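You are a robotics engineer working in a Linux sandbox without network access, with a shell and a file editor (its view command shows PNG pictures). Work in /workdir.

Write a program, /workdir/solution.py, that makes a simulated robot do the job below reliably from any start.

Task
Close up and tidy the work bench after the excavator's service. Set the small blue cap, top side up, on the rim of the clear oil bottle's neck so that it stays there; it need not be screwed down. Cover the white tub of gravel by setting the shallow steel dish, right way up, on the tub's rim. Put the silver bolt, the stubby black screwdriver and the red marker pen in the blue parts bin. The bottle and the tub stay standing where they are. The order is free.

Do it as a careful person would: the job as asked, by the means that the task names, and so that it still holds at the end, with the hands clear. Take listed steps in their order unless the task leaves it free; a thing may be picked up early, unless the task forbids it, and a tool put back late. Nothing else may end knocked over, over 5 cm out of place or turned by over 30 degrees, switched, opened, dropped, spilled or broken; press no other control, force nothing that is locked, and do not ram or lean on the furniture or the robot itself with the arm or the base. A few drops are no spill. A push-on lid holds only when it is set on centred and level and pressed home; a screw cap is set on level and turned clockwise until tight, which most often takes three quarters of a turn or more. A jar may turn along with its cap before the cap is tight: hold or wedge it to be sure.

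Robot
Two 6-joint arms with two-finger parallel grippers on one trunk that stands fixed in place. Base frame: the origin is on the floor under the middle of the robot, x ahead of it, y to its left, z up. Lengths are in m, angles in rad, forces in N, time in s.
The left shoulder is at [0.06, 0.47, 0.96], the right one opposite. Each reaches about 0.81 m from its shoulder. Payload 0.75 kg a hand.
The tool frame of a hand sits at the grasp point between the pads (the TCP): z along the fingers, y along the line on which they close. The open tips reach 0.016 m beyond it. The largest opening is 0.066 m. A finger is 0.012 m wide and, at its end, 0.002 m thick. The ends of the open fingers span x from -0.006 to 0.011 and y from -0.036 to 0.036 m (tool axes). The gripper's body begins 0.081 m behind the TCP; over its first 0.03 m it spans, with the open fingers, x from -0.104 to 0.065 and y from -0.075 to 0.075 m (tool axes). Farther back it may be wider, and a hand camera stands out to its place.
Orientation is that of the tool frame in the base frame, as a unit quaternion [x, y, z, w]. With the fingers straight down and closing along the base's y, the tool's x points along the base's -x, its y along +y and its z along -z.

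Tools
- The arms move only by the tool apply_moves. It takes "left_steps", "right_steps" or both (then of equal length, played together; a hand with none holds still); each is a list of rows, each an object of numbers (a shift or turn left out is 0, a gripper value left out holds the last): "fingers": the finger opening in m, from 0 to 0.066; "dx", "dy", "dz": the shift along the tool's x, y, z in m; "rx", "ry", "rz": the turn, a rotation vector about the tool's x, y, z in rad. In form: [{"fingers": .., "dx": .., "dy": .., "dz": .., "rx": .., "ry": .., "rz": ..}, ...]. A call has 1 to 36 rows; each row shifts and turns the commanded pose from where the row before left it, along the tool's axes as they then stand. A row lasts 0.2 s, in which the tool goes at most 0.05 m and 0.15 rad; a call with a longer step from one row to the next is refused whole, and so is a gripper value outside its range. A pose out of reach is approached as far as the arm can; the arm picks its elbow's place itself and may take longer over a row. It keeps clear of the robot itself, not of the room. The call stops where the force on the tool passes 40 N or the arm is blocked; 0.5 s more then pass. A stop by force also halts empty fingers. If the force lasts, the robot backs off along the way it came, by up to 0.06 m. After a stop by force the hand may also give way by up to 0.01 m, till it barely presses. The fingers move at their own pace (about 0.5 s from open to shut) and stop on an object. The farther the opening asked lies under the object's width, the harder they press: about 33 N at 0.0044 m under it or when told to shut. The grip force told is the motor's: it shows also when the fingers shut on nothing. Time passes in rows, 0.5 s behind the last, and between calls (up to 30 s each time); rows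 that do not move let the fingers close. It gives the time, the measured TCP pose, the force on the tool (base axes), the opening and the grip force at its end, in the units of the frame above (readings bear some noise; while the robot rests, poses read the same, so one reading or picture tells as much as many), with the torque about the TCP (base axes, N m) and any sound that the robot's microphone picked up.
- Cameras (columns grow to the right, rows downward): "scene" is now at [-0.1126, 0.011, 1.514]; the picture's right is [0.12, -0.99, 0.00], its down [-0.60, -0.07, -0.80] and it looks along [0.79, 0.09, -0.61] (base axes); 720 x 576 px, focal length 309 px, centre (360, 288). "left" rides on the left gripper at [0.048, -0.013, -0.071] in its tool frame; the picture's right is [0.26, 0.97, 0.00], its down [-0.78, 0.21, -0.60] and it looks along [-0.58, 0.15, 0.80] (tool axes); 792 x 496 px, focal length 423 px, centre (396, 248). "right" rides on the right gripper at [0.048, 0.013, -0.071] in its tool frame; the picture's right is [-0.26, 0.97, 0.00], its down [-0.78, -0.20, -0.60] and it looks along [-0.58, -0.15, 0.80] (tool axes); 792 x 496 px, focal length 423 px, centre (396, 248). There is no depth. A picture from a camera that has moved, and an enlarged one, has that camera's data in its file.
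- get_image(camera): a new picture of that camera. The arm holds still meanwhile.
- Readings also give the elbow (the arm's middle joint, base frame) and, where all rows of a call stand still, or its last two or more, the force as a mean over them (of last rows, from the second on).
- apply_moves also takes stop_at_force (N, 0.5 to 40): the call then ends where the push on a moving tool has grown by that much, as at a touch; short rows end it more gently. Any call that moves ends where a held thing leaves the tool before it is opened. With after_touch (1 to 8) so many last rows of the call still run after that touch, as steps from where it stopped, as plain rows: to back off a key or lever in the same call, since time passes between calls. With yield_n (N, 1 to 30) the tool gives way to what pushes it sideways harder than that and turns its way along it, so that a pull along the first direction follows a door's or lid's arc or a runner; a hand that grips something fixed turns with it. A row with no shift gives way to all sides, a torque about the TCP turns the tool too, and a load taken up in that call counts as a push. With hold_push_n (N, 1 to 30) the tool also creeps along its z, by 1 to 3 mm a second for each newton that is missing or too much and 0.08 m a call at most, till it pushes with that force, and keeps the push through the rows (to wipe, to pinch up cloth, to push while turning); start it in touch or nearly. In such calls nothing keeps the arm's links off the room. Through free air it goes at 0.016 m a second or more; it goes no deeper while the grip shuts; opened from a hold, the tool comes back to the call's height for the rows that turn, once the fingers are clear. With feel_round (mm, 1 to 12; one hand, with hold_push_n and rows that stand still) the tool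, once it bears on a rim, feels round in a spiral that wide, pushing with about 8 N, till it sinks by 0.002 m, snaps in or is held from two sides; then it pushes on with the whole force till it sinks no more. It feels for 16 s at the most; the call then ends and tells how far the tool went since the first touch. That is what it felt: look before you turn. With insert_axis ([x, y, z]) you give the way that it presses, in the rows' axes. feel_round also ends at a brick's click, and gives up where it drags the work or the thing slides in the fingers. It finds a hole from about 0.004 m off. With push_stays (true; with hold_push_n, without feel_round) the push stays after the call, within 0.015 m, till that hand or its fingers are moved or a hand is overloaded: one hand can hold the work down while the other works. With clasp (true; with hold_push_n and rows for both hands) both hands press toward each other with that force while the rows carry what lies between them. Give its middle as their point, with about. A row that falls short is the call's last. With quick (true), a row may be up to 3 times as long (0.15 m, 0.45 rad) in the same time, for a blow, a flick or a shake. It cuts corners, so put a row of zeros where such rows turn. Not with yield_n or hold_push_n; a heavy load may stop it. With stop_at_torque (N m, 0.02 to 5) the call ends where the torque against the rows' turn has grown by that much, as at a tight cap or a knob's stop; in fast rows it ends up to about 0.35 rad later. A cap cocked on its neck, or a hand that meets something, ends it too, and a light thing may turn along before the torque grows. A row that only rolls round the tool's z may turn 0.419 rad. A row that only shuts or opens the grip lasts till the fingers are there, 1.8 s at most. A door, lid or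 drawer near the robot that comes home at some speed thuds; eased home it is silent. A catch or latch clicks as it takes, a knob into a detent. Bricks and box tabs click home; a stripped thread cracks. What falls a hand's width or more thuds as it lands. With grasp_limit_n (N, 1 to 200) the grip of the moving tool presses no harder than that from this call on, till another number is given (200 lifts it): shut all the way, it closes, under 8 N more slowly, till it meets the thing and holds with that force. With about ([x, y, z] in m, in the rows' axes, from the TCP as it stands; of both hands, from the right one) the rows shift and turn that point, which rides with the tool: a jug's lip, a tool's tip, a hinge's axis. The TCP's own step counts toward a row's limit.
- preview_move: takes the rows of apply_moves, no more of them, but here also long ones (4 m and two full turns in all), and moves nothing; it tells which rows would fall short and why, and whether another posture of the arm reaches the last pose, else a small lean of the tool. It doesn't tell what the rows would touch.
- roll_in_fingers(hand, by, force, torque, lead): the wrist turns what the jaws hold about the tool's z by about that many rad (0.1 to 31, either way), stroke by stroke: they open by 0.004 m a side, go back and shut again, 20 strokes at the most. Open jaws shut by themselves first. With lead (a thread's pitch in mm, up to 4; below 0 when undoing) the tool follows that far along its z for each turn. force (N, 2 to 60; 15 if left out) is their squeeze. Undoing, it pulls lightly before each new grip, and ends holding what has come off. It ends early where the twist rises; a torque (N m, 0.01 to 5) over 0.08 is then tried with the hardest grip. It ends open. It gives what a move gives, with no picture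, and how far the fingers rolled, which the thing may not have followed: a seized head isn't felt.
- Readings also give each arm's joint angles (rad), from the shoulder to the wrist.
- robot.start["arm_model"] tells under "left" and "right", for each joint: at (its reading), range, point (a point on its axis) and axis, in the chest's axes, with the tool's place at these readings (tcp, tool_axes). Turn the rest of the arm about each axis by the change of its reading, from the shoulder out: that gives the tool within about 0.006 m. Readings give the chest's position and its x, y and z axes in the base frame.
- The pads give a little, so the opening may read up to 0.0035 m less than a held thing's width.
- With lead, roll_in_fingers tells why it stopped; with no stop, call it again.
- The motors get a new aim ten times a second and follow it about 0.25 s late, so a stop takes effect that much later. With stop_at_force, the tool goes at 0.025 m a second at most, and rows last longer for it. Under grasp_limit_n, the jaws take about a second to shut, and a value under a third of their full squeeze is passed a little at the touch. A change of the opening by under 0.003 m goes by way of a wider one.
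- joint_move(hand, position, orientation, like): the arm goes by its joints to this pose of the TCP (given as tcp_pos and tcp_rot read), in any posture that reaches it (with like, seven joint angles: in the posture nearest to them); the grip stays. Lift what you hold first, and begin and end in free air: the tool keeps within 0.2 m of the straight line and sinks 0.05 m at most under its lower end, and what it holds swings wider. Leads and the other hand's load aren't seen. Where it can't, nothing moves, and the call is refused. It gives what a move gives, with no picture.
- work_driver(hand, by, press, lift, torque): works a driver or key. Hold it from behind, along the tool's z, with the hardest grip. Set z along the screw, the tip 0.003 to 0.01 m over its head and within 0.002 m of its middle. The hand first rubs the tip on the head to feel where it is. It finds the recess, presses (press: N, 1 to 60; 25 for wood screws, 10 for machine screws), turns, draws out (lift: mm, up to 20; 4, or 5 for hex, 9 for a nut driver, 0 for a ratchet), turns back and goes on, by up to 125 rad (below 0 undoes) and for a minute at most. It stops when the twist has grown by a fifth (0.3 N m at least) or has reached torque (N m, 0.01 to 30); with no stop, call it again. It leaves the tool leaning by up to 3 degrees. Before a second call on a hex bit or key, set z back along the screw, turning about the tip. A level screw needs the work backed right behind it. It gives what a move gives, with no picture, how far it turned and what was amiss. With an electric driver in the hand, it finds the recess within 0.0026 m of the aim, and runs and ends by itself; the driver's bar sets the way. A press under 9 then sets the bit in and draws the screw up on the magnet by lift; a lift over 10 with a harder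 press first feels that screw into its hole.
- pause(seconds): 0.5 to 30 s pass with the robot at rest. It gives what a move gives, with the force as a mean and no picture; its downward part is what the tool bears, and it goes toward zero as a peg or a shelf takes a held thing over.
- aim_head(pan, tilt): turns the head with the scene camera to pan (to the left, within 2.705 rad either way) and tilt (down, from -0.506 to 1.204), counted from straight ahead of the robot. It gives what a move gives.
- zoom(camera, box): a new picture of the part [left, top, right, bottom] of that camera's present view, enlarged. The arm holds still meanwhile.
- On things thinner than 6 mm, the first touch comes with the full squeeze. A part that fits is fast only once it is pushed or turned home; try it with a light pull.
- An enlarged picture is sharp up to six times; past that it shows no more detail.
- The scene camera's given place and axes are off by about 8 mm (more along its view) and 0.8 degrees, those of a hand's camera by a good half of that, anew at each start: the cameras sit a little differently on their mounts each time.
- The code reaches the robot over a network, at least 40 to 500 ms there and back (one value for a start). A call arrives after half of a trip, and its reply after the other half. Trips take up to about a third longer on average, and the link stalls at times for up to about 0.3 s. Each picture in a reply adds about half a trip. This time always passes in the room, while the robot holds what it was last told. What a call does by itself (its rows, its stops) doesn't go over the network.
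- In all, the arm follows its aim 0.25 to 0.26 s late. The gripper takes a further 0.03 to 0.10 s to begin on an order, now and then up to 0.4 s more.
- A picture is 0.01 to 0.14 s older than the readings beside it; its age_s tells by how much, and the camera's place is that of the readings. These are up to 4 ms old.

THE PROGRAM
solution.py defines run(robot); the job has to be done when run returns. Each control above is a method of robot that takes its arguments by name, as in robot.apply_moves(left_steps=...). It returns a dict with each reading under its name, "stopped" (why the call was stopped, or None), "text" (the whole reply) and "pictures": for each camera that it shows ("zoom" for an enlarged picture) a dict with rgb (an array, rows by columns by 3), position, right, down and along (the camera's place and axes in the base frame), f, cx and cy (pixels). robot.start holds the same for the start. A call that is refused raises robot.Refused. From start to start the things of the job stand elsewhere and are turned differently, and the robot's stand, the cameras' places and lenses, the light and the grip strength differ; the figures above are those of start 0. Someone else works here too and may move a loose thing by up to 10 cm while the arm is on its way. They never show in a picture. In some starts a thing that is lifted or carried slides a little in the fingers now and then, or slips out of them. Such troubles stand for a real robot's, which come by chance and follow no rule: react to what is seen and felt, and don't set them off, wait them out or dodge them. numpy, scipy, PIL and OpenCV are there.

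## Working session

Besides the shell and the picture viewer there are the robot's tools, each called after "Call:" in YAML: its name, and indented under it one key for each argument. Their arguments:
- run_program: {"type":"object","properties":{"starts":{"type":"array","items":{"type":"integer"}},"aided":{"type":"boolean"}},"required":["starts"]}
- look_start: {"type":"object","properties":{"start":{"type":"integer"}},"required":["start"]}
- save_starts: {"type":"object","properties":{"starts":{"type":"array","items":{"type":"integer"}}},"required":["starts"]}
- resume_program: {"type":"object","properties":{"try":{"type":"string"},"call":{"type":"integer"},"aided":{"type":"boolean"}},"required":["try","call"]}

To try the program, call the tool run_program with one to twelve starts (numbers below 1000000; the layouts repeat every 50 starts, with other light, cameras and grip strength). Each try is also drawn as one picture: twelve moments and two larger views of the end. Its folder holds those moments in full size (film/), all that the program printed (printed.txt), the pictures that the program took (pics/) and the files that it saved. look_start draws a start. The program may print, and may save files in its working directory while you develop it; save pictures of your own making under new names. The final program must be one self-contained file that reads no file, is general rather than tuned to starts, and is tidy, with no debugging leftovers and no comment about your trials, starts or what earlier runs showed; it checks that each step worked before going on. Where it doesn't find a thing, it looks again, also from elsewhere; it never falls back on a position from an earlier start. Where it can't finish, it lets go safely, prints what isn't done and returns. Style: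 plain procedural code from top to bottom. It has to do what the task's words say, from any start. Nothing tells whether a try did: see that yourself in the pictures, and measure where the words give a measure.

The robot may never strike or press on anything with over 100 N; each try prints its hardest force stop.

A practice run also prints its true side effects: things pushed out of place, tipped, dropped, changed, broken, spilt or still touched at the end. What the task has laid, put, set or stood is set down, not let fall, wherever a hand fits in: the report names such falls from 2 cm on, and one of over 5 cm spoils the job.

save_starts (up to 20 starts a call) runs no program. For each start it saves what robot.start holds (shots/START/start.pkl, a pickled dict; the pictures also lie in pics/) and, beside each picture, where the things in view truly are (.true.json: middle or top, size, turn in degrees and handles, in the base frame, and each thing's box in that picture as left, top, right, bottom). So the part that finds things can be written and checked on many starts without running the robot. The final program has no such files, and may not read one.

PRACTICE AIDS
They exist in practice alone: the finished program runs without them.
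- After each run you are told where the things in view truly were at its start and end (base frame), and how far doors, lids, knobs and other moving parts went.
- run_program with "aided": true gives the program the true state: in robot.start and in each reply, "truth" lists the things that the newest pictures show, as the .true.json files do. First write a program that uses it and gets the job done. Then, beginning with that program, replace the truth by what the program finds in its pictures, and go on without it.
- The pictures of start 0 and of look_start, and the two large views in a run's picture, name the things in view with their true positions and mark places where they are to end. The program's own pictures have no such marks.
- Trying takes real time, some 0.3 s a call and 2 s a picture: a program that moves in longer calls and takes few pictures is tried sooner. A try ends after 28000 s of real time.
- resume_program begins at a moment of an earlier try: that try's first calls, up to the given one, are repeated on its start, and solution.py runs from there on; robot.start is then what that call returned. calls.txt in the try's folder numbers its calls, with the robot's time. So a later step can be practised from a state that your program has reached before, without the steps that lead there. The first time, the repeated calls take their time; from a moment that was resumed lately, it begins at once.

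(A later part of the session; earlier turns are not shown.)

View /workdir/view/m.png

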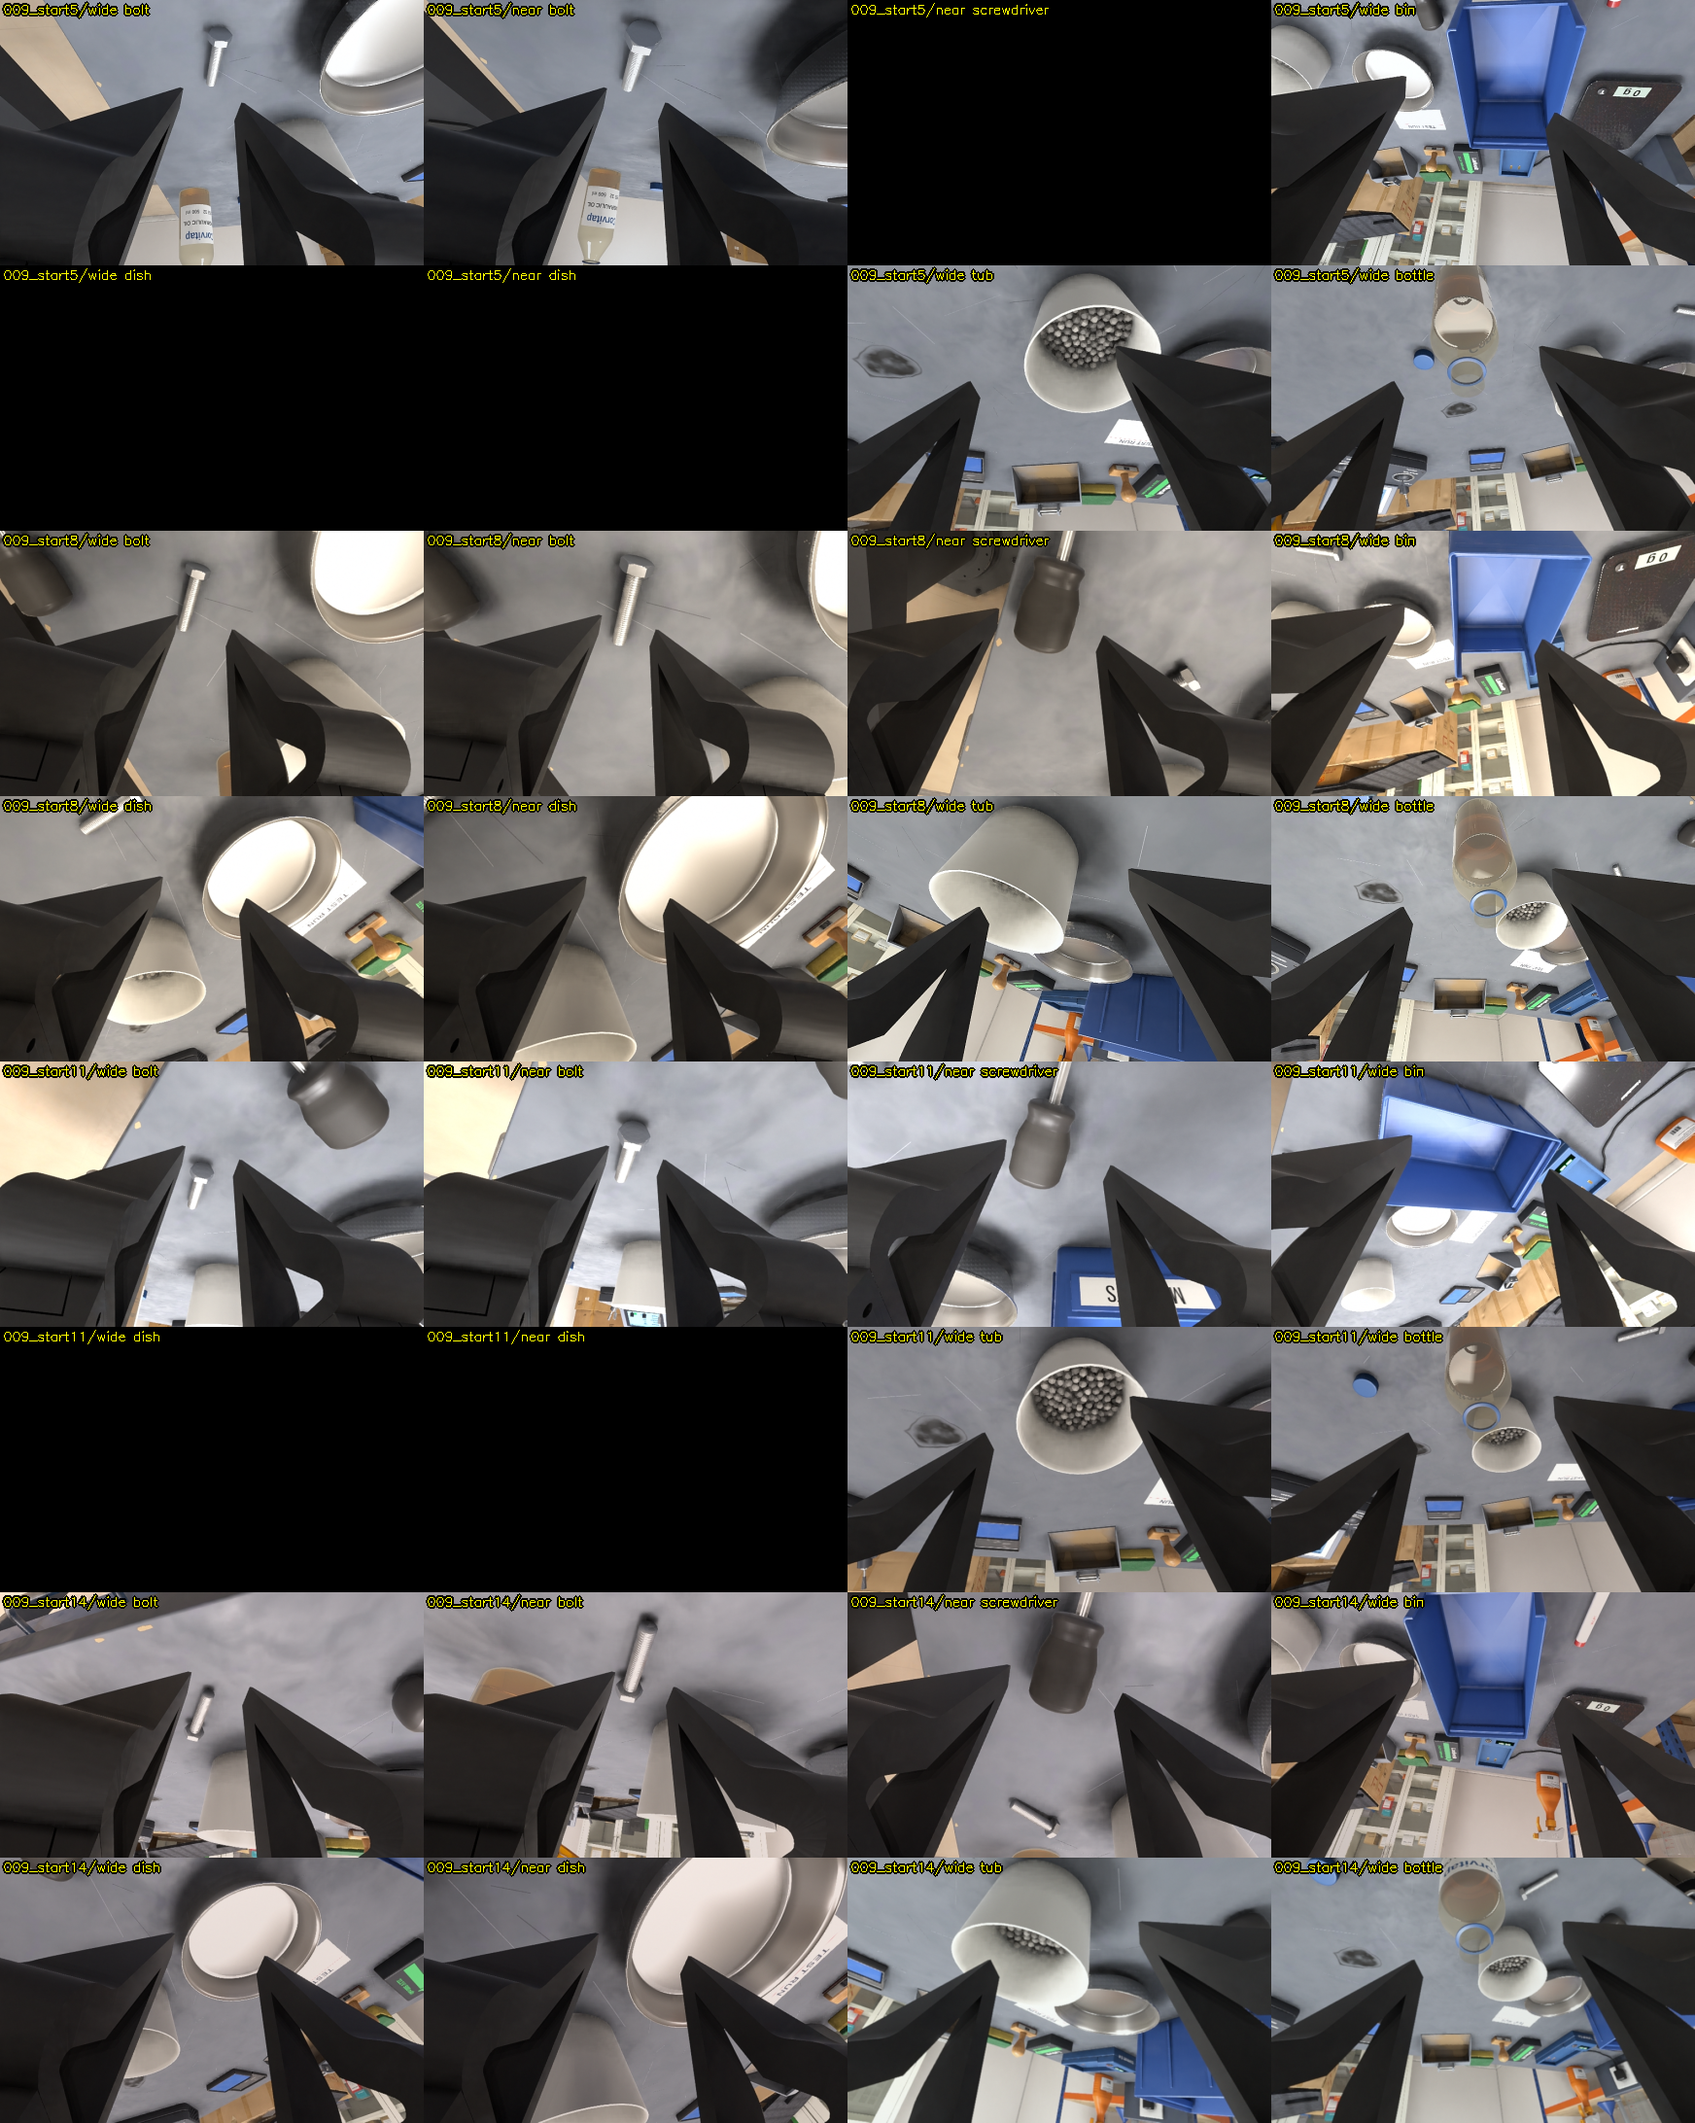

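```bash
cd /workdir; ls; ls parts dev runs; wc -l parts/*.py; cat parts/p0_head.py parts/p1_arm.py
```

```text
__pycache__
dev
parts
pics
runs
shots
solution.py
start0
view
dev:
base.py
build.sh
dbg.py
e2.py
e3.py
e4.py
e5.py
e6.py
e7.py
kin.py
lib.py
mont.py
plan_all.py
reg.py
tags.py
truth.py

parts:
p0_head.py
p1_arm.py
p2_cam.py
p3_shape.py
p5_plan.py

runs:
003_start0
004_start0
005_start1
006_start2
007_start3
008_start3
009_start10
009_start11
009_start12
009_start13
009_start14
009_start15
009_start4
009_start5
009_start6
009_start7
009_start8
009_start9
   18 parts/p0_head.py
  255 parts/p1_arm.py
  254 parts/p2_cam.py
   81 parts/p3_shape.py
  278 parts/p5_plan.py
  886 total
"""Close up and tidy the work bench: cap on the bottle, dish on the tub, small parts in the bin."""
import itertools
from types import SimpleNamespace

import cv2
import numpy as np
from scipy.optimize import least_squares
from scipy.spatial.transform import Rotation

HANDS = ("left", "right")
BENCH_Z = 0.9
UP = np.array([0.0, 0.0, 1.0])


class Trouble(Exception):
    """A step that did not work and has to be tried anew."""


# ---------------------------------------------------------------- geometry

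def turn(axis, angle):
    """Rotation matrices about the x, y or z axis (0, 1 or 2)."""
    c, s = np.cos(angle), np.sin(angle)
    i, j = (axis + 1) % 3, (axis + 2) % 3
    m = np.zeros(np.shape(c) + (3, 3))
    m[..., axis, axis] = 1
    m[..., i, i], m[..., i, j], m[..., j, i], m[..., j, j] = c, -s, s, c
    return m


def rotation(vector):
    return Rotation.from_rotvec(vector).as_matrix()


def rotation_vector(matrix):
    return Rotation.from_matrix(matrix).as_rotvec()


def frame(position, axes):
    """Poses as 4 x 4 matrices."""
    position, axes = np.asarray(position, float), np.asarray(axes, float)
    pose = np.zeros(np.broadcast_shapes(position.shape[:-1], axes.shape[:-2]) + (4, 4))
    pose[..., :3, :3], pose[..., :3, 3], pose[..., 3, 3] = axes, position, 1
    return pose


def shifted(pose, offset):
    return frame(pose[..., :3, 3] + offset, pose[..., :3, :3])


def carry(pose, points):
    """Points given in a pose's axes, in the base frame."""
    return points @ np.swapaxes(pose[..., :3, :3], -1, -2) + pose[..., None, :3, 3]


def length(vectors):
    return np.linalg.norm(vectors, axis=-1)


def unit(vectors):
    return vectors / np.maximum(length(vectors), 1e-9)[..., None]


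def heading(angle):
    return np.stack([np.cos(angle), np.sin(angle), np.zeros(np.shape(angle))], -1)


def grid(*values):
    """All combinations of the values, one flat array for each argument."""
    return [a.ravel() for a in np.meshgrid(*values, indexing="ij")]


# ---------------------------------------------------------------- the arms

SHOULDER = {"left": np.array([0.06, 0.47, 0.96]), "right": np.array([0.06, -0.47, 0.96])}
JOINT_SIGN = {"left": np.array([-1, 1, 1, -1, 1, -1]), "right": np.ones(6)}
UPPER_ARM, FOREARM, WRIST = np.array([0.06, 0.0, 0.3]), 0.3, 0.2
JOINT_LOW = np.array([-1.5, -1.2, 0.42, -1.9, 0.25, -2.95])
JOINT_HIGH = np.array([1.5, 1.12, 2.5, 1.9, 2.15, 2.95])
OPEN = 0.066


def link_frames(hand, q):
    """Poses of upper arm, forearm, wrist housing and tool."""
    q = np.asarray(q)
    upper = turn(2, q[..., 0]) @ turn(1, q[..., 1])
    elbow = SHOULDER[hand] + upper @ UPPER_ARM
    fore = upper @ turn(1, q[..., 2] - np.pi / 2)
    wrist = elbow + fore[..., 0] * FOREARM
    housing = fore @ turn(0, q[..., 3])
    tool = housing @ turn(1, q[..., 4]) @ turn(0, q[..., 5]) @ turn(1, np.pi / 2)
    return (frame(SHOULDER[hand], upper), frame(elbow, fore), frame(wrist, housing),
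            frame(wrist + tool[..., 2] * WRIST, tool))


def tool_at(hand, q):
    return link_frames(hand, q)[3]


def solve_joints(hand, pose):
    """Joint angles for tool poses, elbow up."""
    axes = pose[..., :3, :3]
    wrist = pose[..., :3, 3] - axes[..., 2] * WRIST - SHOULDER[hand]
    upper, bend = length(UPPER_ARM), np.arctan2(UPPER_ARM[0], UPPER_ARM[2])
    cosine = (length(wrist) ** 2 - upper ** 2 - FOREARM ** 2) / (2 * upper * FOREARM)
    elbow = np.arccos(np.clip(cosine, -1, 1))
    rise = (np.arctan2(wrist[..., 2], length(wrist[..., :2]))
            + np.arctan2(FOREARM * np.sin(elbow), upper + FOREARM * np.cos(elbow)))
    waist = np.arctan2(wrist[..., 1], wrist[..., 0])
    fore = turn(2, waist) @ turn(1, elbow - rise)
    m = np.swapaxes(fore, -1, -2) @ axes @ turn(1, -np.pi / 2)
    return np.stack([waist, np.pi / 2 - bend - rise, elbow + bend,
                     np.arctan2(m[..., 1, 0], -m[..., 2, 0]),
                     np.arccos(np.clip(m[..., 0, 0], -1, 1)),
                     np.arctan2(m[..., 0, 1], m[..., 0, 2])], -1)


def joints_for(hand, pose):
    """Joint angles for tool poses; NaN where the arm does not get there."""
    q = solve_joints(hand, pose)
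    return np.where(((q > JOINT_LOW) & (q < JOINT_HIGH)).all(-1)[..., None], q, np.nan)


def bearing(hand, point):
    """Direction of a point as seen from the shoulder."""
    away = np.asarray(point)[..., :2] - SHOULDER[hand][:2]
    return np.arctan2(away[..., 1], away[..., 0])


def pointing(direction, lean, roll):
    """Tool axes: fingers down, leaning out toward a direction, rolled about themselves."""
    return turn(2, direction) @ turn(1, np.pi - lean) @ turn(2, roll)


def arm_errors(hand, calibration):
    """How an arm's foot is displaced, and how far its joints lie from their readings."""
    numbers = calibration[ARM_PART[hand]]
    tilt = rotation(numbers[15:18])
    return frame(SHOULDER[hand] + numbers[12:15] - tilt @ SHOULDER[hand], tilt), numbers[:6]


def tool_for_reading(hand, reading, calibration):
    foot, offsets = arm_errors(hand, calibration)
    return foot @ tool_at(hand, reading + offsets)


def reading_for(S, hand, q):
    foot, offsets = arm_errors(hand, S.calibration)
    return solve_joints(hand, np.linalg.inv(foot) @ tool_at(hand, q)) - offsets


def read_joints(S, hand):
    return np.delete(S.reply[hand + "_joint angles"], 2) * JOINT_SIGN[hand]


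def true_tool(S, hand):
    return tool_for_reading(hand, read_joints(S, hand), S.calibration)


def true_joints(S, hand):
    """The posture in which a faultless arm would hold its tool as this one does."""
    return solve_joints(hand, true_tool(S, hand))


def finger_gap(S, hand):
    return S.reply[hand + "_finger_gap"]


def trailing(hand, q):
    """Reading minus aim of each joint after a move up and after a move down its scale."""
    reach = [(pose[:3, 3] - SHOULDER[hand]) @ heading(q[0]) for pose in link_frames(hand, q)]
    shoulder = max(np.dot(reach, [0, 0.047, 0.052, 0.026]), 0.009)
    return (-np.array([0.003, 0.002, 0.010, 0.003, 0.003, 0.003]),
            np.array([0.003, shoulder, 0.008, 0.003, 0.007, 0.003]))


def tool_rows(hand, aims, pace):
    """Rows of apply_moves that take the tool through these joint angles."""
    aims = np.array(aims)
    poses = tool_at(hand, aims)
    steps = np.linalg.inv(poses[:-1]) @ poses[1:]
    effort = np.maximum(length(steps[:, :3, 3]) / 0.044, length(rotation_vector(steps[:, :3, :3])) / 0.13)
    effort = np.r_[0, np.cumsum(effort / pace + 1e-6)]
    marks = np.linspace(0, effort[-1], int(effort[-1]) + 2)
    poses = tool_at(hand, np.stack([np.interp(marks, effort, joint) for joint in aims.T], -1))
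    steps = np.linalg.inv(poses[:-1]) @ poses[1:]
    rows = np.c_[steps[:, :3, 3], rotation_vector(steps[:, :3, :3])]
    return [dict(zip(("dx", "dy", "dz", "rx", "ry", "rz"), map(float, row))) for row in rows]


def send(S, hand, rows, **options):
    for first in range(0, len(rows), 36):
        S.reply = S.robot.apply_moves(**{hand + "_steps": rows[first:first + 36]}, **options)
        if S.reply["stopped"]:
            break
    return S.reply["stopped"]


def follow(S, hand, waypoints, pace=1.0, **options):
    """Move through true joint angles, aiming ahead by what each joint will trail."""
    here, lag = read_joints(S, hand), S.lag[hand].copy()
    aims = [here - lag]
    for q in waypoints:
        q = reading_for(S, hand, q)
        lag = np.where(np.abs(q - here) < 0.002, lag, np.where(q > here, *trailing(hand, q)))
        parts = int(np.abs(q - here).max() / 0.05) + 1
        for share in np.linspace(0, 1, parts + 1)[1:]:
            aims.append(here + share * (q - here) - lag)
        here = q
    stopped = send(S, hand, tool_rows(hand, aims, pace) + [{"dx": 0.0}], **options)
    here = read_joints(S, hand)
    S.lag[hand] = np.clip(here - aims[-1], *trailing(hand, here))
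    if stopped:
        S.lag[hand] = np.mean(trailing(hand, here), 0)
    return stopped


def miss(S, hand, q):
    """Distance of the fingertips and the gripper's body from where these joints put them."""
    points = np.array([[0, 0, 0.01], [0.03, 0, 0], [0, 0.03, -0.03]])
    return length(carry(true_tool(S, hand), points) - carry(tool_at(hand, q), points)).max()


def raised(q, angle):
    """Postures with the shoulder lifted."""
    return q - np.multiply.outer(angle, [0, 1, 0, 0, 0, 0])


def at_height(hand, q, height):
    """Postures whose shoulder is turned till the tool stands at a height."""
    for _ in range(3):
        tool = tool_at(hand, q)[..., :3, 3]
        q = raised(q, (height - tool[..., 2]) / length(tool[..., :2] - SHOULDER[hand][:2]))
    return q


def take_aim(S, hand, target, point, tolerance=0.0008):
    """Turn the light wrist till lowering the shoulder alone will bring a point of the tool to its place."""
    def error(q):
        return (carry(tool_at(hand, at_height(hand, q, target[2, 3])), point[None]) - carry(target, point[None]))[..., 0, :2]

    for _ in range(5):
        q = true_joints(S, hand)
        if length(error(q)) < tolerance:
            break
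        slopes = (error(q + 0.001 * np.eye(6)[3:5]) - error(q)) / 0.001
        q[3:5] -= np.linalg.solve(slopes @ slopes.T + 0.03 ** 2 * np.eye(2), slopes @ error(q))
        follow(S, hand, [q], pace=0.5)
    return length(error(true_joints(S, hand)))


def hover(S, hand, q, height, point, pace=0.4):
    """Come to rest a little above a posture, on the way down to it."""
    target = tool_at(hand, q)
    above = at_height(hand, q, target[2, 3] + height)
    for _ in range(3):
        follow(S, hand, [above], pace)
        if miss(S, hand, above) < 0.006:
            break
    return take_aim(S, hand, target, point)


def lower(S, hand, height):
    """Lower the tool by the shoulder alone; gives how far it stays above that height."""
    follow(S, hand, [at_height(hand, true_joints(S, hand), height)], pace=0.1)
    return true_tool(S, hand)[2, 3] - height


def set_fingers(S, hand, opening, **options):
    send(S, hand, [{"fingers": float(opening)}] + [{"dx": 0.0}] * 2, **options)
    return finger_gap(S, hand)
```

```bash
cd /workdir; cat parts/p2_cam.py parts/p3_shape.py
```

```text
# ---------------------------------------------------------------- cameras and their calibration

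MOUNT = {"left": frame([0.048, -0.0127, -0.071], rotation([-0.5436, -0.4189, 1.2644])),
         "right": frame([0.048, 0.0127, -0.071], rotation([-0.4482, -0.5828, 1.7590]))}
# The calibration holds shift and turn of the scene camera, then for each arm the offsets
# of its joints, shift and turn of its camera, and shift and turn of its foot.
ARM_PART = {"left": slice(6, 24), "right": slice(24, 42)}
CALIBRATION_SPREAD = np.array([0.008] * 3 + [0.014] * 3 + 2 * (
    [0.01, 0.01, 0.015, 0.04, 0.04, 0.05] + [0.004] * 3 + [0.007] * 3 + [0.004, 0.003, 0.002, 0.006, 0.006, 0.001]))
FINGER_CORNER = np.array([0.0083, 0.001, 0.016])
FINGER = np.array([[-0.0025, 0, 0.016], [0.0085, 0, 0.016], [-0.0025, 0.0012, 0.016], [0.0085, 0.0012, 0.016],
                   [-0.021, 0.005, -0.06], [0.025, 0.006, -0.06], [-0.021, 0.032, -0.06], [0.025, 0.032, -0.06]])
KNUCKLE = np.array([[x, y, z] for y in (0.006, 0.028)
                    for x, z in ((0, -0.037), (0.02, -0.037), (0.026, -0.044), (0.029, -0.052), (0.029, -0.06))])
CELL = 0.001
MAP_CORNER, MAP_SHAPE = np.array([0.95, 0.85]), (780, 1700)


def camera_of(picture):
    axes = np.stack([picture["right"], picture["down"], picture["along"]], 1)
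    return SimpleNamespace(pose=frame(picture["position"], Rotation.from_matrix(axes).as_matrix()),
                           f=picture["f"], centre=np.array([picture["cx"], picture["cy"]]) - 0.5)


def project(camera, points):
    local = (points - camera.pose[:3, 3]) @ camera.pose[:3, :3]
    return camera.centre + camera.f * local[..., :2] / np.maximum(local[..., 2:], 0.005)


def on_level(camera, pixels, height=BENCH_Z):
    """Where the rays of these pixels meet a level plane."""
    rays = (np.asarray(pixels) - camera.centre) / camera.f @ camera.pose[:3, :2].T + camera.pose[:3, 2]
    return camera.pose[:3, 3] + rays * (height - camera.pose[2, 3]) / np.minimum(rays[..., 2:], -1e-3)


def mount_of(hand, calibration):
    numbers = calibration[ARM_PART[hand]]
    return frame(MOUNT[hand][:3, 3] + numbers[6:9], rotation(numbers[9:12]) @ MOUNT[hand][:3, :3])


def true_camera(S, shot, calibration=None):
    """The camera of a shot, corrected by the calibration."""
    calibration = S.calibration if calibration is None else calibration
    pose = shot.given.pose
    if shot.hand is None:
        pose = frame(pose[:3, 3] + calibration[:3], rotation(calibration[3:6]) @ pose[:3, :3])
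    else:
        pose = tool_for_reading(shot.hand, shot.q, calibration) @ shot.rest @ mount_of(shot.hand, calibration)
    return SimpleNamespace(pose=pose, f=shot.given.f, centre=shot.given.centre)


def scene_shot(S, around=None):
    """Enlarged scene pictures joined into one: of the whole bench, or around some points."""
    scale, width, height = 4, 180, 144
    rgb, seen = np.zeros((2 * height * scale, 720 * scale, 3), np.uint8), np.zeros((2 * height * scale, 720 * scale), bool)
    corners = list(itertools.product(range(0, 720, width), (height, 2 * height)))
    if around is not None:
        pixels = project(true_camera(S, S.scene), around) / scale + [0, height]
        low, high = pixels.min(0), pixels.max(0)
        spans = []
        for a, b, size, first, last in zip(low, high, (width, height), (0, height), (720, 3 * height)):
            count = int((b - a) / size) + 1
            start = (a + b - count * size) / 2
            spans.append({int(np.clip(start + k * size, first, last - size)) for k in range(count)})
        corners = list(itertools.product(*spans))
    for left, top in corners:
        picture = S.robot.zoom(camera="scene", box=[left, top, left + width, top + height])["pictures"]["zoom"]
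        window = np.s_[(top - height) * scale:top * scale, left * scale:(left + width) * scale]
        rgb[window], seen[window] = picture["rgb"], True
    given = camera_of(picture)
    given.centre = given.centre + np.array([left, top - height]) * scale
    return SimpleNamespace(hand=None, given=given, rgb=rgb, seen=seen)


def hand_shot(S, hand):
    picture = S.robot.get_image(camera=hand)["pictures"][hand]
    given, q = camera_of(picture), read_joints(S, hand)
    rest = np.linalg.inv(tool_at(hand, q)) @ given.pose @ np.linalg.inv(MOUNT[hand])
    shot = SimpleNamespace(hand=hand, given=given, rgb=picture["rgb"], q=q, rest=rest, gap=finger_gap(S, hand))
    shot.seen = ~finger_mask(S, shot)
    return shot


def tool_camera(S, shot, calibration=None):
    """A hand's camera in the axes of its own tool."""
    pose = mount_of(shot.hand, S.calibration if calibration is None else calibration)
    return SimpleNamespace(pose=pose, f=shot.given.f, centre=shot.given.centre)


def finger_points(points, side, gap):
    return (points + [0, gap / 2, 0]) * [1, side, 1]


def outline_mask(camera, points, shape, margin=0):
    """The pixels that a convex body covers."""
    hull = cv2.convexHull(np.clip(project(camera, points), -2e4, 2e4).astype(np.float32))
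    mask = cv2.fillConvexPoly(np.zeros(shape, np.uint8), np.round(hull).astype(np.int32), 1)
    if margin:
        cv2.polylines(mask, [np.round(hull).astype(np.int32)], True, 1, 2 * margin)
    return mask > 0


def finger_mask(S, shot):
    camera = tool_camera(S, shot)
    return np.any([outline_mask(camera, finger_points(part, side, shot.gap), shot.rgb.shape[:2], 4)
                   for side in (-1, 1) for part in (FINGER, KNUCKLE)], 0)


def fingertip_pixels(S, shots):
    """The outer corners of the open fingertips: what stays dark in all the shots."""
    camera, gap = tool_camera(S, shots[0]), shots[0].gap
    light = blur(np.max([shot.rgb.max(2) for shot in shots], 0), 0.7)
    found = []
    for side in (-1, 1):
        tip, beyond = project(camera, finger_points(FINGER_CORNER + [[0, 0, 0], [0.002, -0.0005, 0.002]], side, gap))
        rows, columns = np.mgrid[:light.shape[0], :light.shape[1]]
        near = np.hypot(columns - tip[0], rows - tip[1]) < 90
        dark = morph(light < np.percentile(light[near], [5, 80]).mean(), cv2.MORPH_OPEN, 3)
        labels = cv2.connectedComponents(dark.astype(np.uint8))[1]
        finger = near & dark & (labels == np.bincount(labels[near & dark]).argmax())
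        pixels = np.c_[columns[finger], rows[finger]]
        ahead = pixels @ unit(beyond - tip)
        found.append(pixels[ahead > ahead.max() - 1].mean(0))
    return SimpleNamespace(shot=shots[0], pixels=np.array(found))


def cell_points(view, cells):
    """Bench points of a top view's cells (column, row)."""
    cells = np.asarray(cells, float)
    return np.concatenate([view.corner - cells[..., ::-1] * CELL, np.full(cells.shape[:-1] + (1,), BENCH_Z)], -1)


def top_view(S, shot):
    """A shot redrawn on the bench's plane, with far things at the top."""
    camera = true_camera(S, shot)
    rows, columns = np.nonzero(shot.seen[::8, ::8])
    points = on_level(camera, 8 * np.c_[columns, rows])[:, :2]
    reach = 2.2 * (camera.pose[2, 3] - BENCH_Z)
    points = np.r_[points[length(points - camera.pose[:2, 3]) < reach], [camera.pose[:2, 3]][:shot.hand is not None] or points[:1]]
    cells = np.clip((MAP_CORNER - points) / CELL, 0, MAP_SHAPE).astype(int)
    first = np.minimum(cells.min(0), np.array(MAP_SHAPE) - 16)
    size = np.maximum(cells.max(0) - first, 16)
    view = SimpleNamespace(shot=shot, camera=camera, first=first, corner=MAP_CORNER - first * CELL)
    points = cell_points(view, np.stack(np.meshgrid(np.arange(size[1]), np.arange(size[0])), -1))
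    pixels = project(camera, points).astype(np.float32)
    view.rgb = cv2.remap(shot.rgb, pixels, None, cv2.INTER_LINEAR).astype(np.float32)
    view.seen = cv2.remap(shot.seen.astype(np.uint8) * 255, pixels, None, cv2.INTER_LINEAR) == 255
    view.seen &= length(points[..., :2] - camera.pose[:2, 3]) < reach
    return view


def blur(image, sigma):
    return cv2.GaussianBlur(image.astype(np.float32), (0, 0), sigma)


def masked_blur(image, mask, sigma):
    return blur(image * mask, sigma) / np.maximum(blur(mask, sigma), 1e-3)


def morph(mask, operation, size):
    kernel = cv2.getStructuringElement(cv2.MORPH_ELLIPSE, (size, size))
    return cv2.morphologyEx(mask.astype(np.uint8), operation, kernel) > 0


def tones(rgb):
    """Brightness, blue against red and green against both, on a log scale."""
    red, green, blue = np.moveaxis(np.log(rgb + 4.0), -1, 0)
    return np.stack([(red + green + blue) / 3, blue - red, green - (red + blue) / 2], -1)


def bench_grain(view):
    """The mottling of the bare bench top in a view, and where the bench is bare."""
    tone = tones(blur(view.rgb, 1.0))
    light = blur(tone[..., 0], 1.5)
    smooth = view.seen & (np.hypot(*np.gradient(light)) < 0.02)
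    greyish = smooth & (light > np.log(55)) & (np.abs(tone[..., 1] - 0.17) < 0.28)
    if greyish.sum() < 2000:
        return np.zeros_like(light), np.zeros_like(smooth)
    bare = smooth & (np.abs(tone - np.median(tone[greyish], 0)) < [0.4, 0.08, 0.04]).all(-1)
    bare = morph(morph(bare, cv2.MORPH_ERODE, 7), cv2.MORPH_OPEN, 15)
    grain = masked_blur(tone[..., 0], bare, 1.2) - masked_blur(tone[..., 0], bare, 5)
    grain = (grain - masked_blur(grain, bare, 5)) * bare
    return grain / np.sqrt(masked_blur(grain ** 2, bare, 12) + 0.002 ** 2), bare


def draw_map(S):
    """The scene camera's picture of the bench's mottling, which hand pictures are matched to."""
    view = top_view(S, S.scene)
    grain = np.zeros(MAP_SHAPE, np.float32)
    (top, left), (rows, columns) = view.first, view.seen.shape
    grain[top:top + rows, left:left + columns] = bench_grain(view)[0]
    S.map = SimpleNamespace(grain=grain, corner=MAP_CORNER, camera=view.camera)


def match_grain(S, view, reach):
    """Patches of bench that a hand's view shares with the map: cells in the map, here and there."""
    half, found = 22, []
    grain, bare = bench_grain(view)
    padded = np.pad(S.map.grain, reach)
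    step = int(np.clip(np.sqrt(bare.sum() / 120), 10, 40))
    for row, column in zip(*grid(*(np.arange(half, size - half, step) for size in bare.shape))):
        window = np.s_[row - half:row + half + 1, column - half:column + half + 1]
        patch, weight = grain[window], bare[window].astype(np.float32)
        if weight.mean() < 0.65:
            continue
        top, left = view.first + (row - half, column - half)
        area = padded[top:top + 2 * (half + reach) + 1, left:left + 2 * (half + reach) + 1]
        energy = np.maximum(cv2.matchTemplate(area ** 2, weight, cv2.TM_CCORR), 0.4 * weight.sum())
        fit = cv2.matchTemplate(area, patch, cv2.TM_CCORR) / np.sqrt(energy * (patch ** 2).sum() + 1e-6)
        _, best, _, (i, j) = cv2.minMaxLoc(fit)
        if best > 0.4 and 0 < min(i, j) and max(i, j) < 2 * reach:
            here = np.array([left, top]) + half
            slip = np.array([i + peak_offset(*fit[j, i - 1:i + 2]), j + peak_offset(*fit[j - 1:j + 2, i])]) - reach
            found.append((here, here + slip))
    return np.array(found).reshape(-1, 2, 2)


def peak_offset(before, peak, after):
    return (before - after) / np.minimum(2 * (before + after - 2 * peak), -1e-9)


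def tie_to_map(S, shot, reach):
    """Pixels of a hand's shot and of the scene picture that show the same spots of the bench."""
    view = top_view(S, shot)
    pairs = match_grain(S, view, reach)
    if len(pairs) < 8:
        return None
    here, there = pairs[:, 0].astype(np.float32), pairs[:, 1].astype(np.float32)
    _, agree = cv2.estimateAffine2D(here, there, ransacReprojThreshold=1.0 + reach / 20, maxIters=3000)
    keep = np.flatnonzero(agree) if agree is not None else []
    if len(keep) < max(8, 0.25 * len(pairs)):
        return None
    keep = keep[np.linspace(0, len(keep) - 1, min(len(keep), 40)).astype(int)]
    return SimpleNamespace(shot=shot, pixels=project(view.camera, cell_points(S.map, here[keep])),
                           scene_pixels=project(S.map.camera, cell_points(S.map, there[keep])))


def calibration_misfit(calibration, S):
    scene = true_camera(S, S.scene, calibration)
    misfit = [calibration / CALIBRATION_SPREAD]
    for tie in S.ties:
        seen = on_level(true_camera(S, tie.shot, calibration), tie.pixels)
        misfit.append((seen - on_level(scene, tie.scene_pixels))[:, :2].ravel() / 0.002)
    for tips in S.fingertips:
        corners = np.array([finger_points(FINGER_CORNER, side, tips.shot.gap) for side in (-1, 1)])
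        misfit.append((project(tool_camera(S, tips.shot, calibration), corners) - tips.pixels).ravel())
    return np.concatenate(misfit)


def refit_calibration(S):
    S.calibration = least_squares(calibration_misfit, S.calibration, args=(S,), loss="soft_l1",
                                  x_scale=CALIBRATION_SPREAD, max_nfev=6).x


# ---------------------------------------------------------------- the things and their shapes
# A thing's pose has its origin under its middle, z up and x along its length.

GOALS = {"marker": "bin", "screwdriver": "bin", "bolt": "bin", "dish": "tub", "cap": "bottle"}
RODS = ("marker", "screwdriver", "bolt")
AXIS_HEIGHT = {"marker": 0.009, "screwdriver": 0.0165, "bolt": 0.0065}
# Turned shapes as rings: place along the axis and radius.
RINGS = {
    "cap": [(0, 0.017), (0.016, 0.017)],
    "bottle": [(0, 0.034), (0.125, 0.034), (0.165, 0.018), (0.188, 0.015)],
    "dish": [(0, 0.06), (0.02, 0.067), (0.042, 0.075)],
    "tub": [(0, 0.05), (0.085, 0.058)],
    "marker": [(x, 0.009) for x in np.linspace(-0.0675, 0.0675, 8)],
    "screwdriver": [(-0.0475, 0.012), (-0.035, 0.0165), (-0.015, 0.0165), (0.005, 0.013), (0.025, 0.003), (0.0475, 0.003)],
    "bolt": [(-0.029, 0.009), (-0.022, 0.009), (-0.005, 0.005), (0.012, 0.005), (0.029, 0.005)]}
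BIN_HALF, BIN_HEIGHT, BIN_LIP, BIN_FLOOR = np.array([0.1175, 0.075]), 0.125, 0.068, 0.005
# What the arms keep clear of, as prisms: x, y, half length, half width, rounding and height.
PRISMS = {
    "cap": [(0, 0, 0, 0, 0.017, 0.016)],
    "bottle": [(0, 0, 0, 0, 0.04, 0.15), (0, 0, 0, 0, 0.026, 0.19)],
    "dish": [(0, 0, 0, 0, 0.075, 0.042)],
    "tub": [(0, 0, 0, 0, 0.06, 0.086)],
    "marker": [(0, 0, 0.059, 0, 0.009, 0.018)],
    "screwdriver": [(-0.021, 0, 0.01, 0, 0.0165, 0.033), (0.025, 0, 0.02, 0, 0.003, 0.02)],
    "bolt": [(0, 0, 0.021, 0, 0.008, 0.016)],
    "bin": [(0, 0.073, 0.1175, 0.002, 0, BIN_HEIGHT), (0, -0.073, 0.1175, 0.002, 0, BIN_HEIGHT),
            (-0.112, 0, 0.0055, 0.075, 0, BIN_HEIGHT), (0.113, 0, 0.0045, 0.075, 0, BIN_LIP)]}


def standing(x, y, yaw=0.0, z=BENCH_Z):
    x, y, yaw, z = np.broadcast_arrays(x, y, yaw, z)
    return frame(np.stack([x, y, z], -1), turn(2, yaw))


def ring(name, place, radius, count):
    """Points on a circle round a thing's axis."""
    points = heading(np.linspace(0, 2 * np.pi, count, endpoint=False)) * radius + [0, 0, place]
    return points[:, [2, 0, 1]] + [0, 0, AXIS_HEIGHT[name]] if name in RODS else points


def surface_points(name):
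    if name == "bin":
        return np.stack(grid(BIN_HALF[0] * np.array([-1, 1]), BIN_HALF[1] * np.array([-1, 1]), [0, BIN_HEIGHT]), -1)
    return np.concatenate([ring(name, place, radius, 8 if name in RODS else 24) for place, radius in RINGS[name]])


def beside(prism, pose, points):
    """Level distance of points from the side of a thing's prism."""
    local = (points - pose[:2, 3]) @ turn(2, np.arctan2(pose[1, 0], pose[0, 0]))[:2, :2]
    return length(excess(np.abs(local - prism[:2]) - prism[2:4])) - prism[4]


def excess(value):
    return np.maximum(value, 0)


def random_tries(low, high, count):
    return np.random.default_rng(0).uniform(low, high, (count, len(low)))


def search(cost, tries, low, high, chains=64, rounds=5, stride=0.12):
    """The cheapest numbers in a box: the best of some tries, bettered by ever finer random steps."""
    random, span, brood = np.random.default_rng(0), np.subtract(high, low), 6
    if len(tries) == 0:
        return np.array(low, float), np.inf
    costs = np.nan_to_num(cost(tries), nan=np.inf, posinf=np.inf)
    while chains > 1:
        best = np.argsort(costs)[:chains]
        tries, costs = tries[best], costs[best]
        for _ in range(rounds):
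            shape = (len(tries), brood, len(span))
            steps = random.normal(size=shape) * (random.random(shape) < 0.6) * random.uniform(0.1, 1, shape[:2] + (1,))
            fresh = np.clip(tries[:, None] + steps * stride * span, low, high)
            fresh_costs = np.nan_to_num(cost(fresh.reshape(-1, len(span))), nan=np.inf, posinf=np.inf).reshape(shape[:2])
            pick = np.arange(len(tries)), fresh_costs.argmin(1)
            better = fresh_costs[pick] < costs
            tries[better], costs[better] = fresh[pick][better], fresh_costs[pick][better]
        chains, brood, stride = chains // 2, 2 * brood, 0.65 * stride
    return tries[costs.argmin()], costs.min()
```

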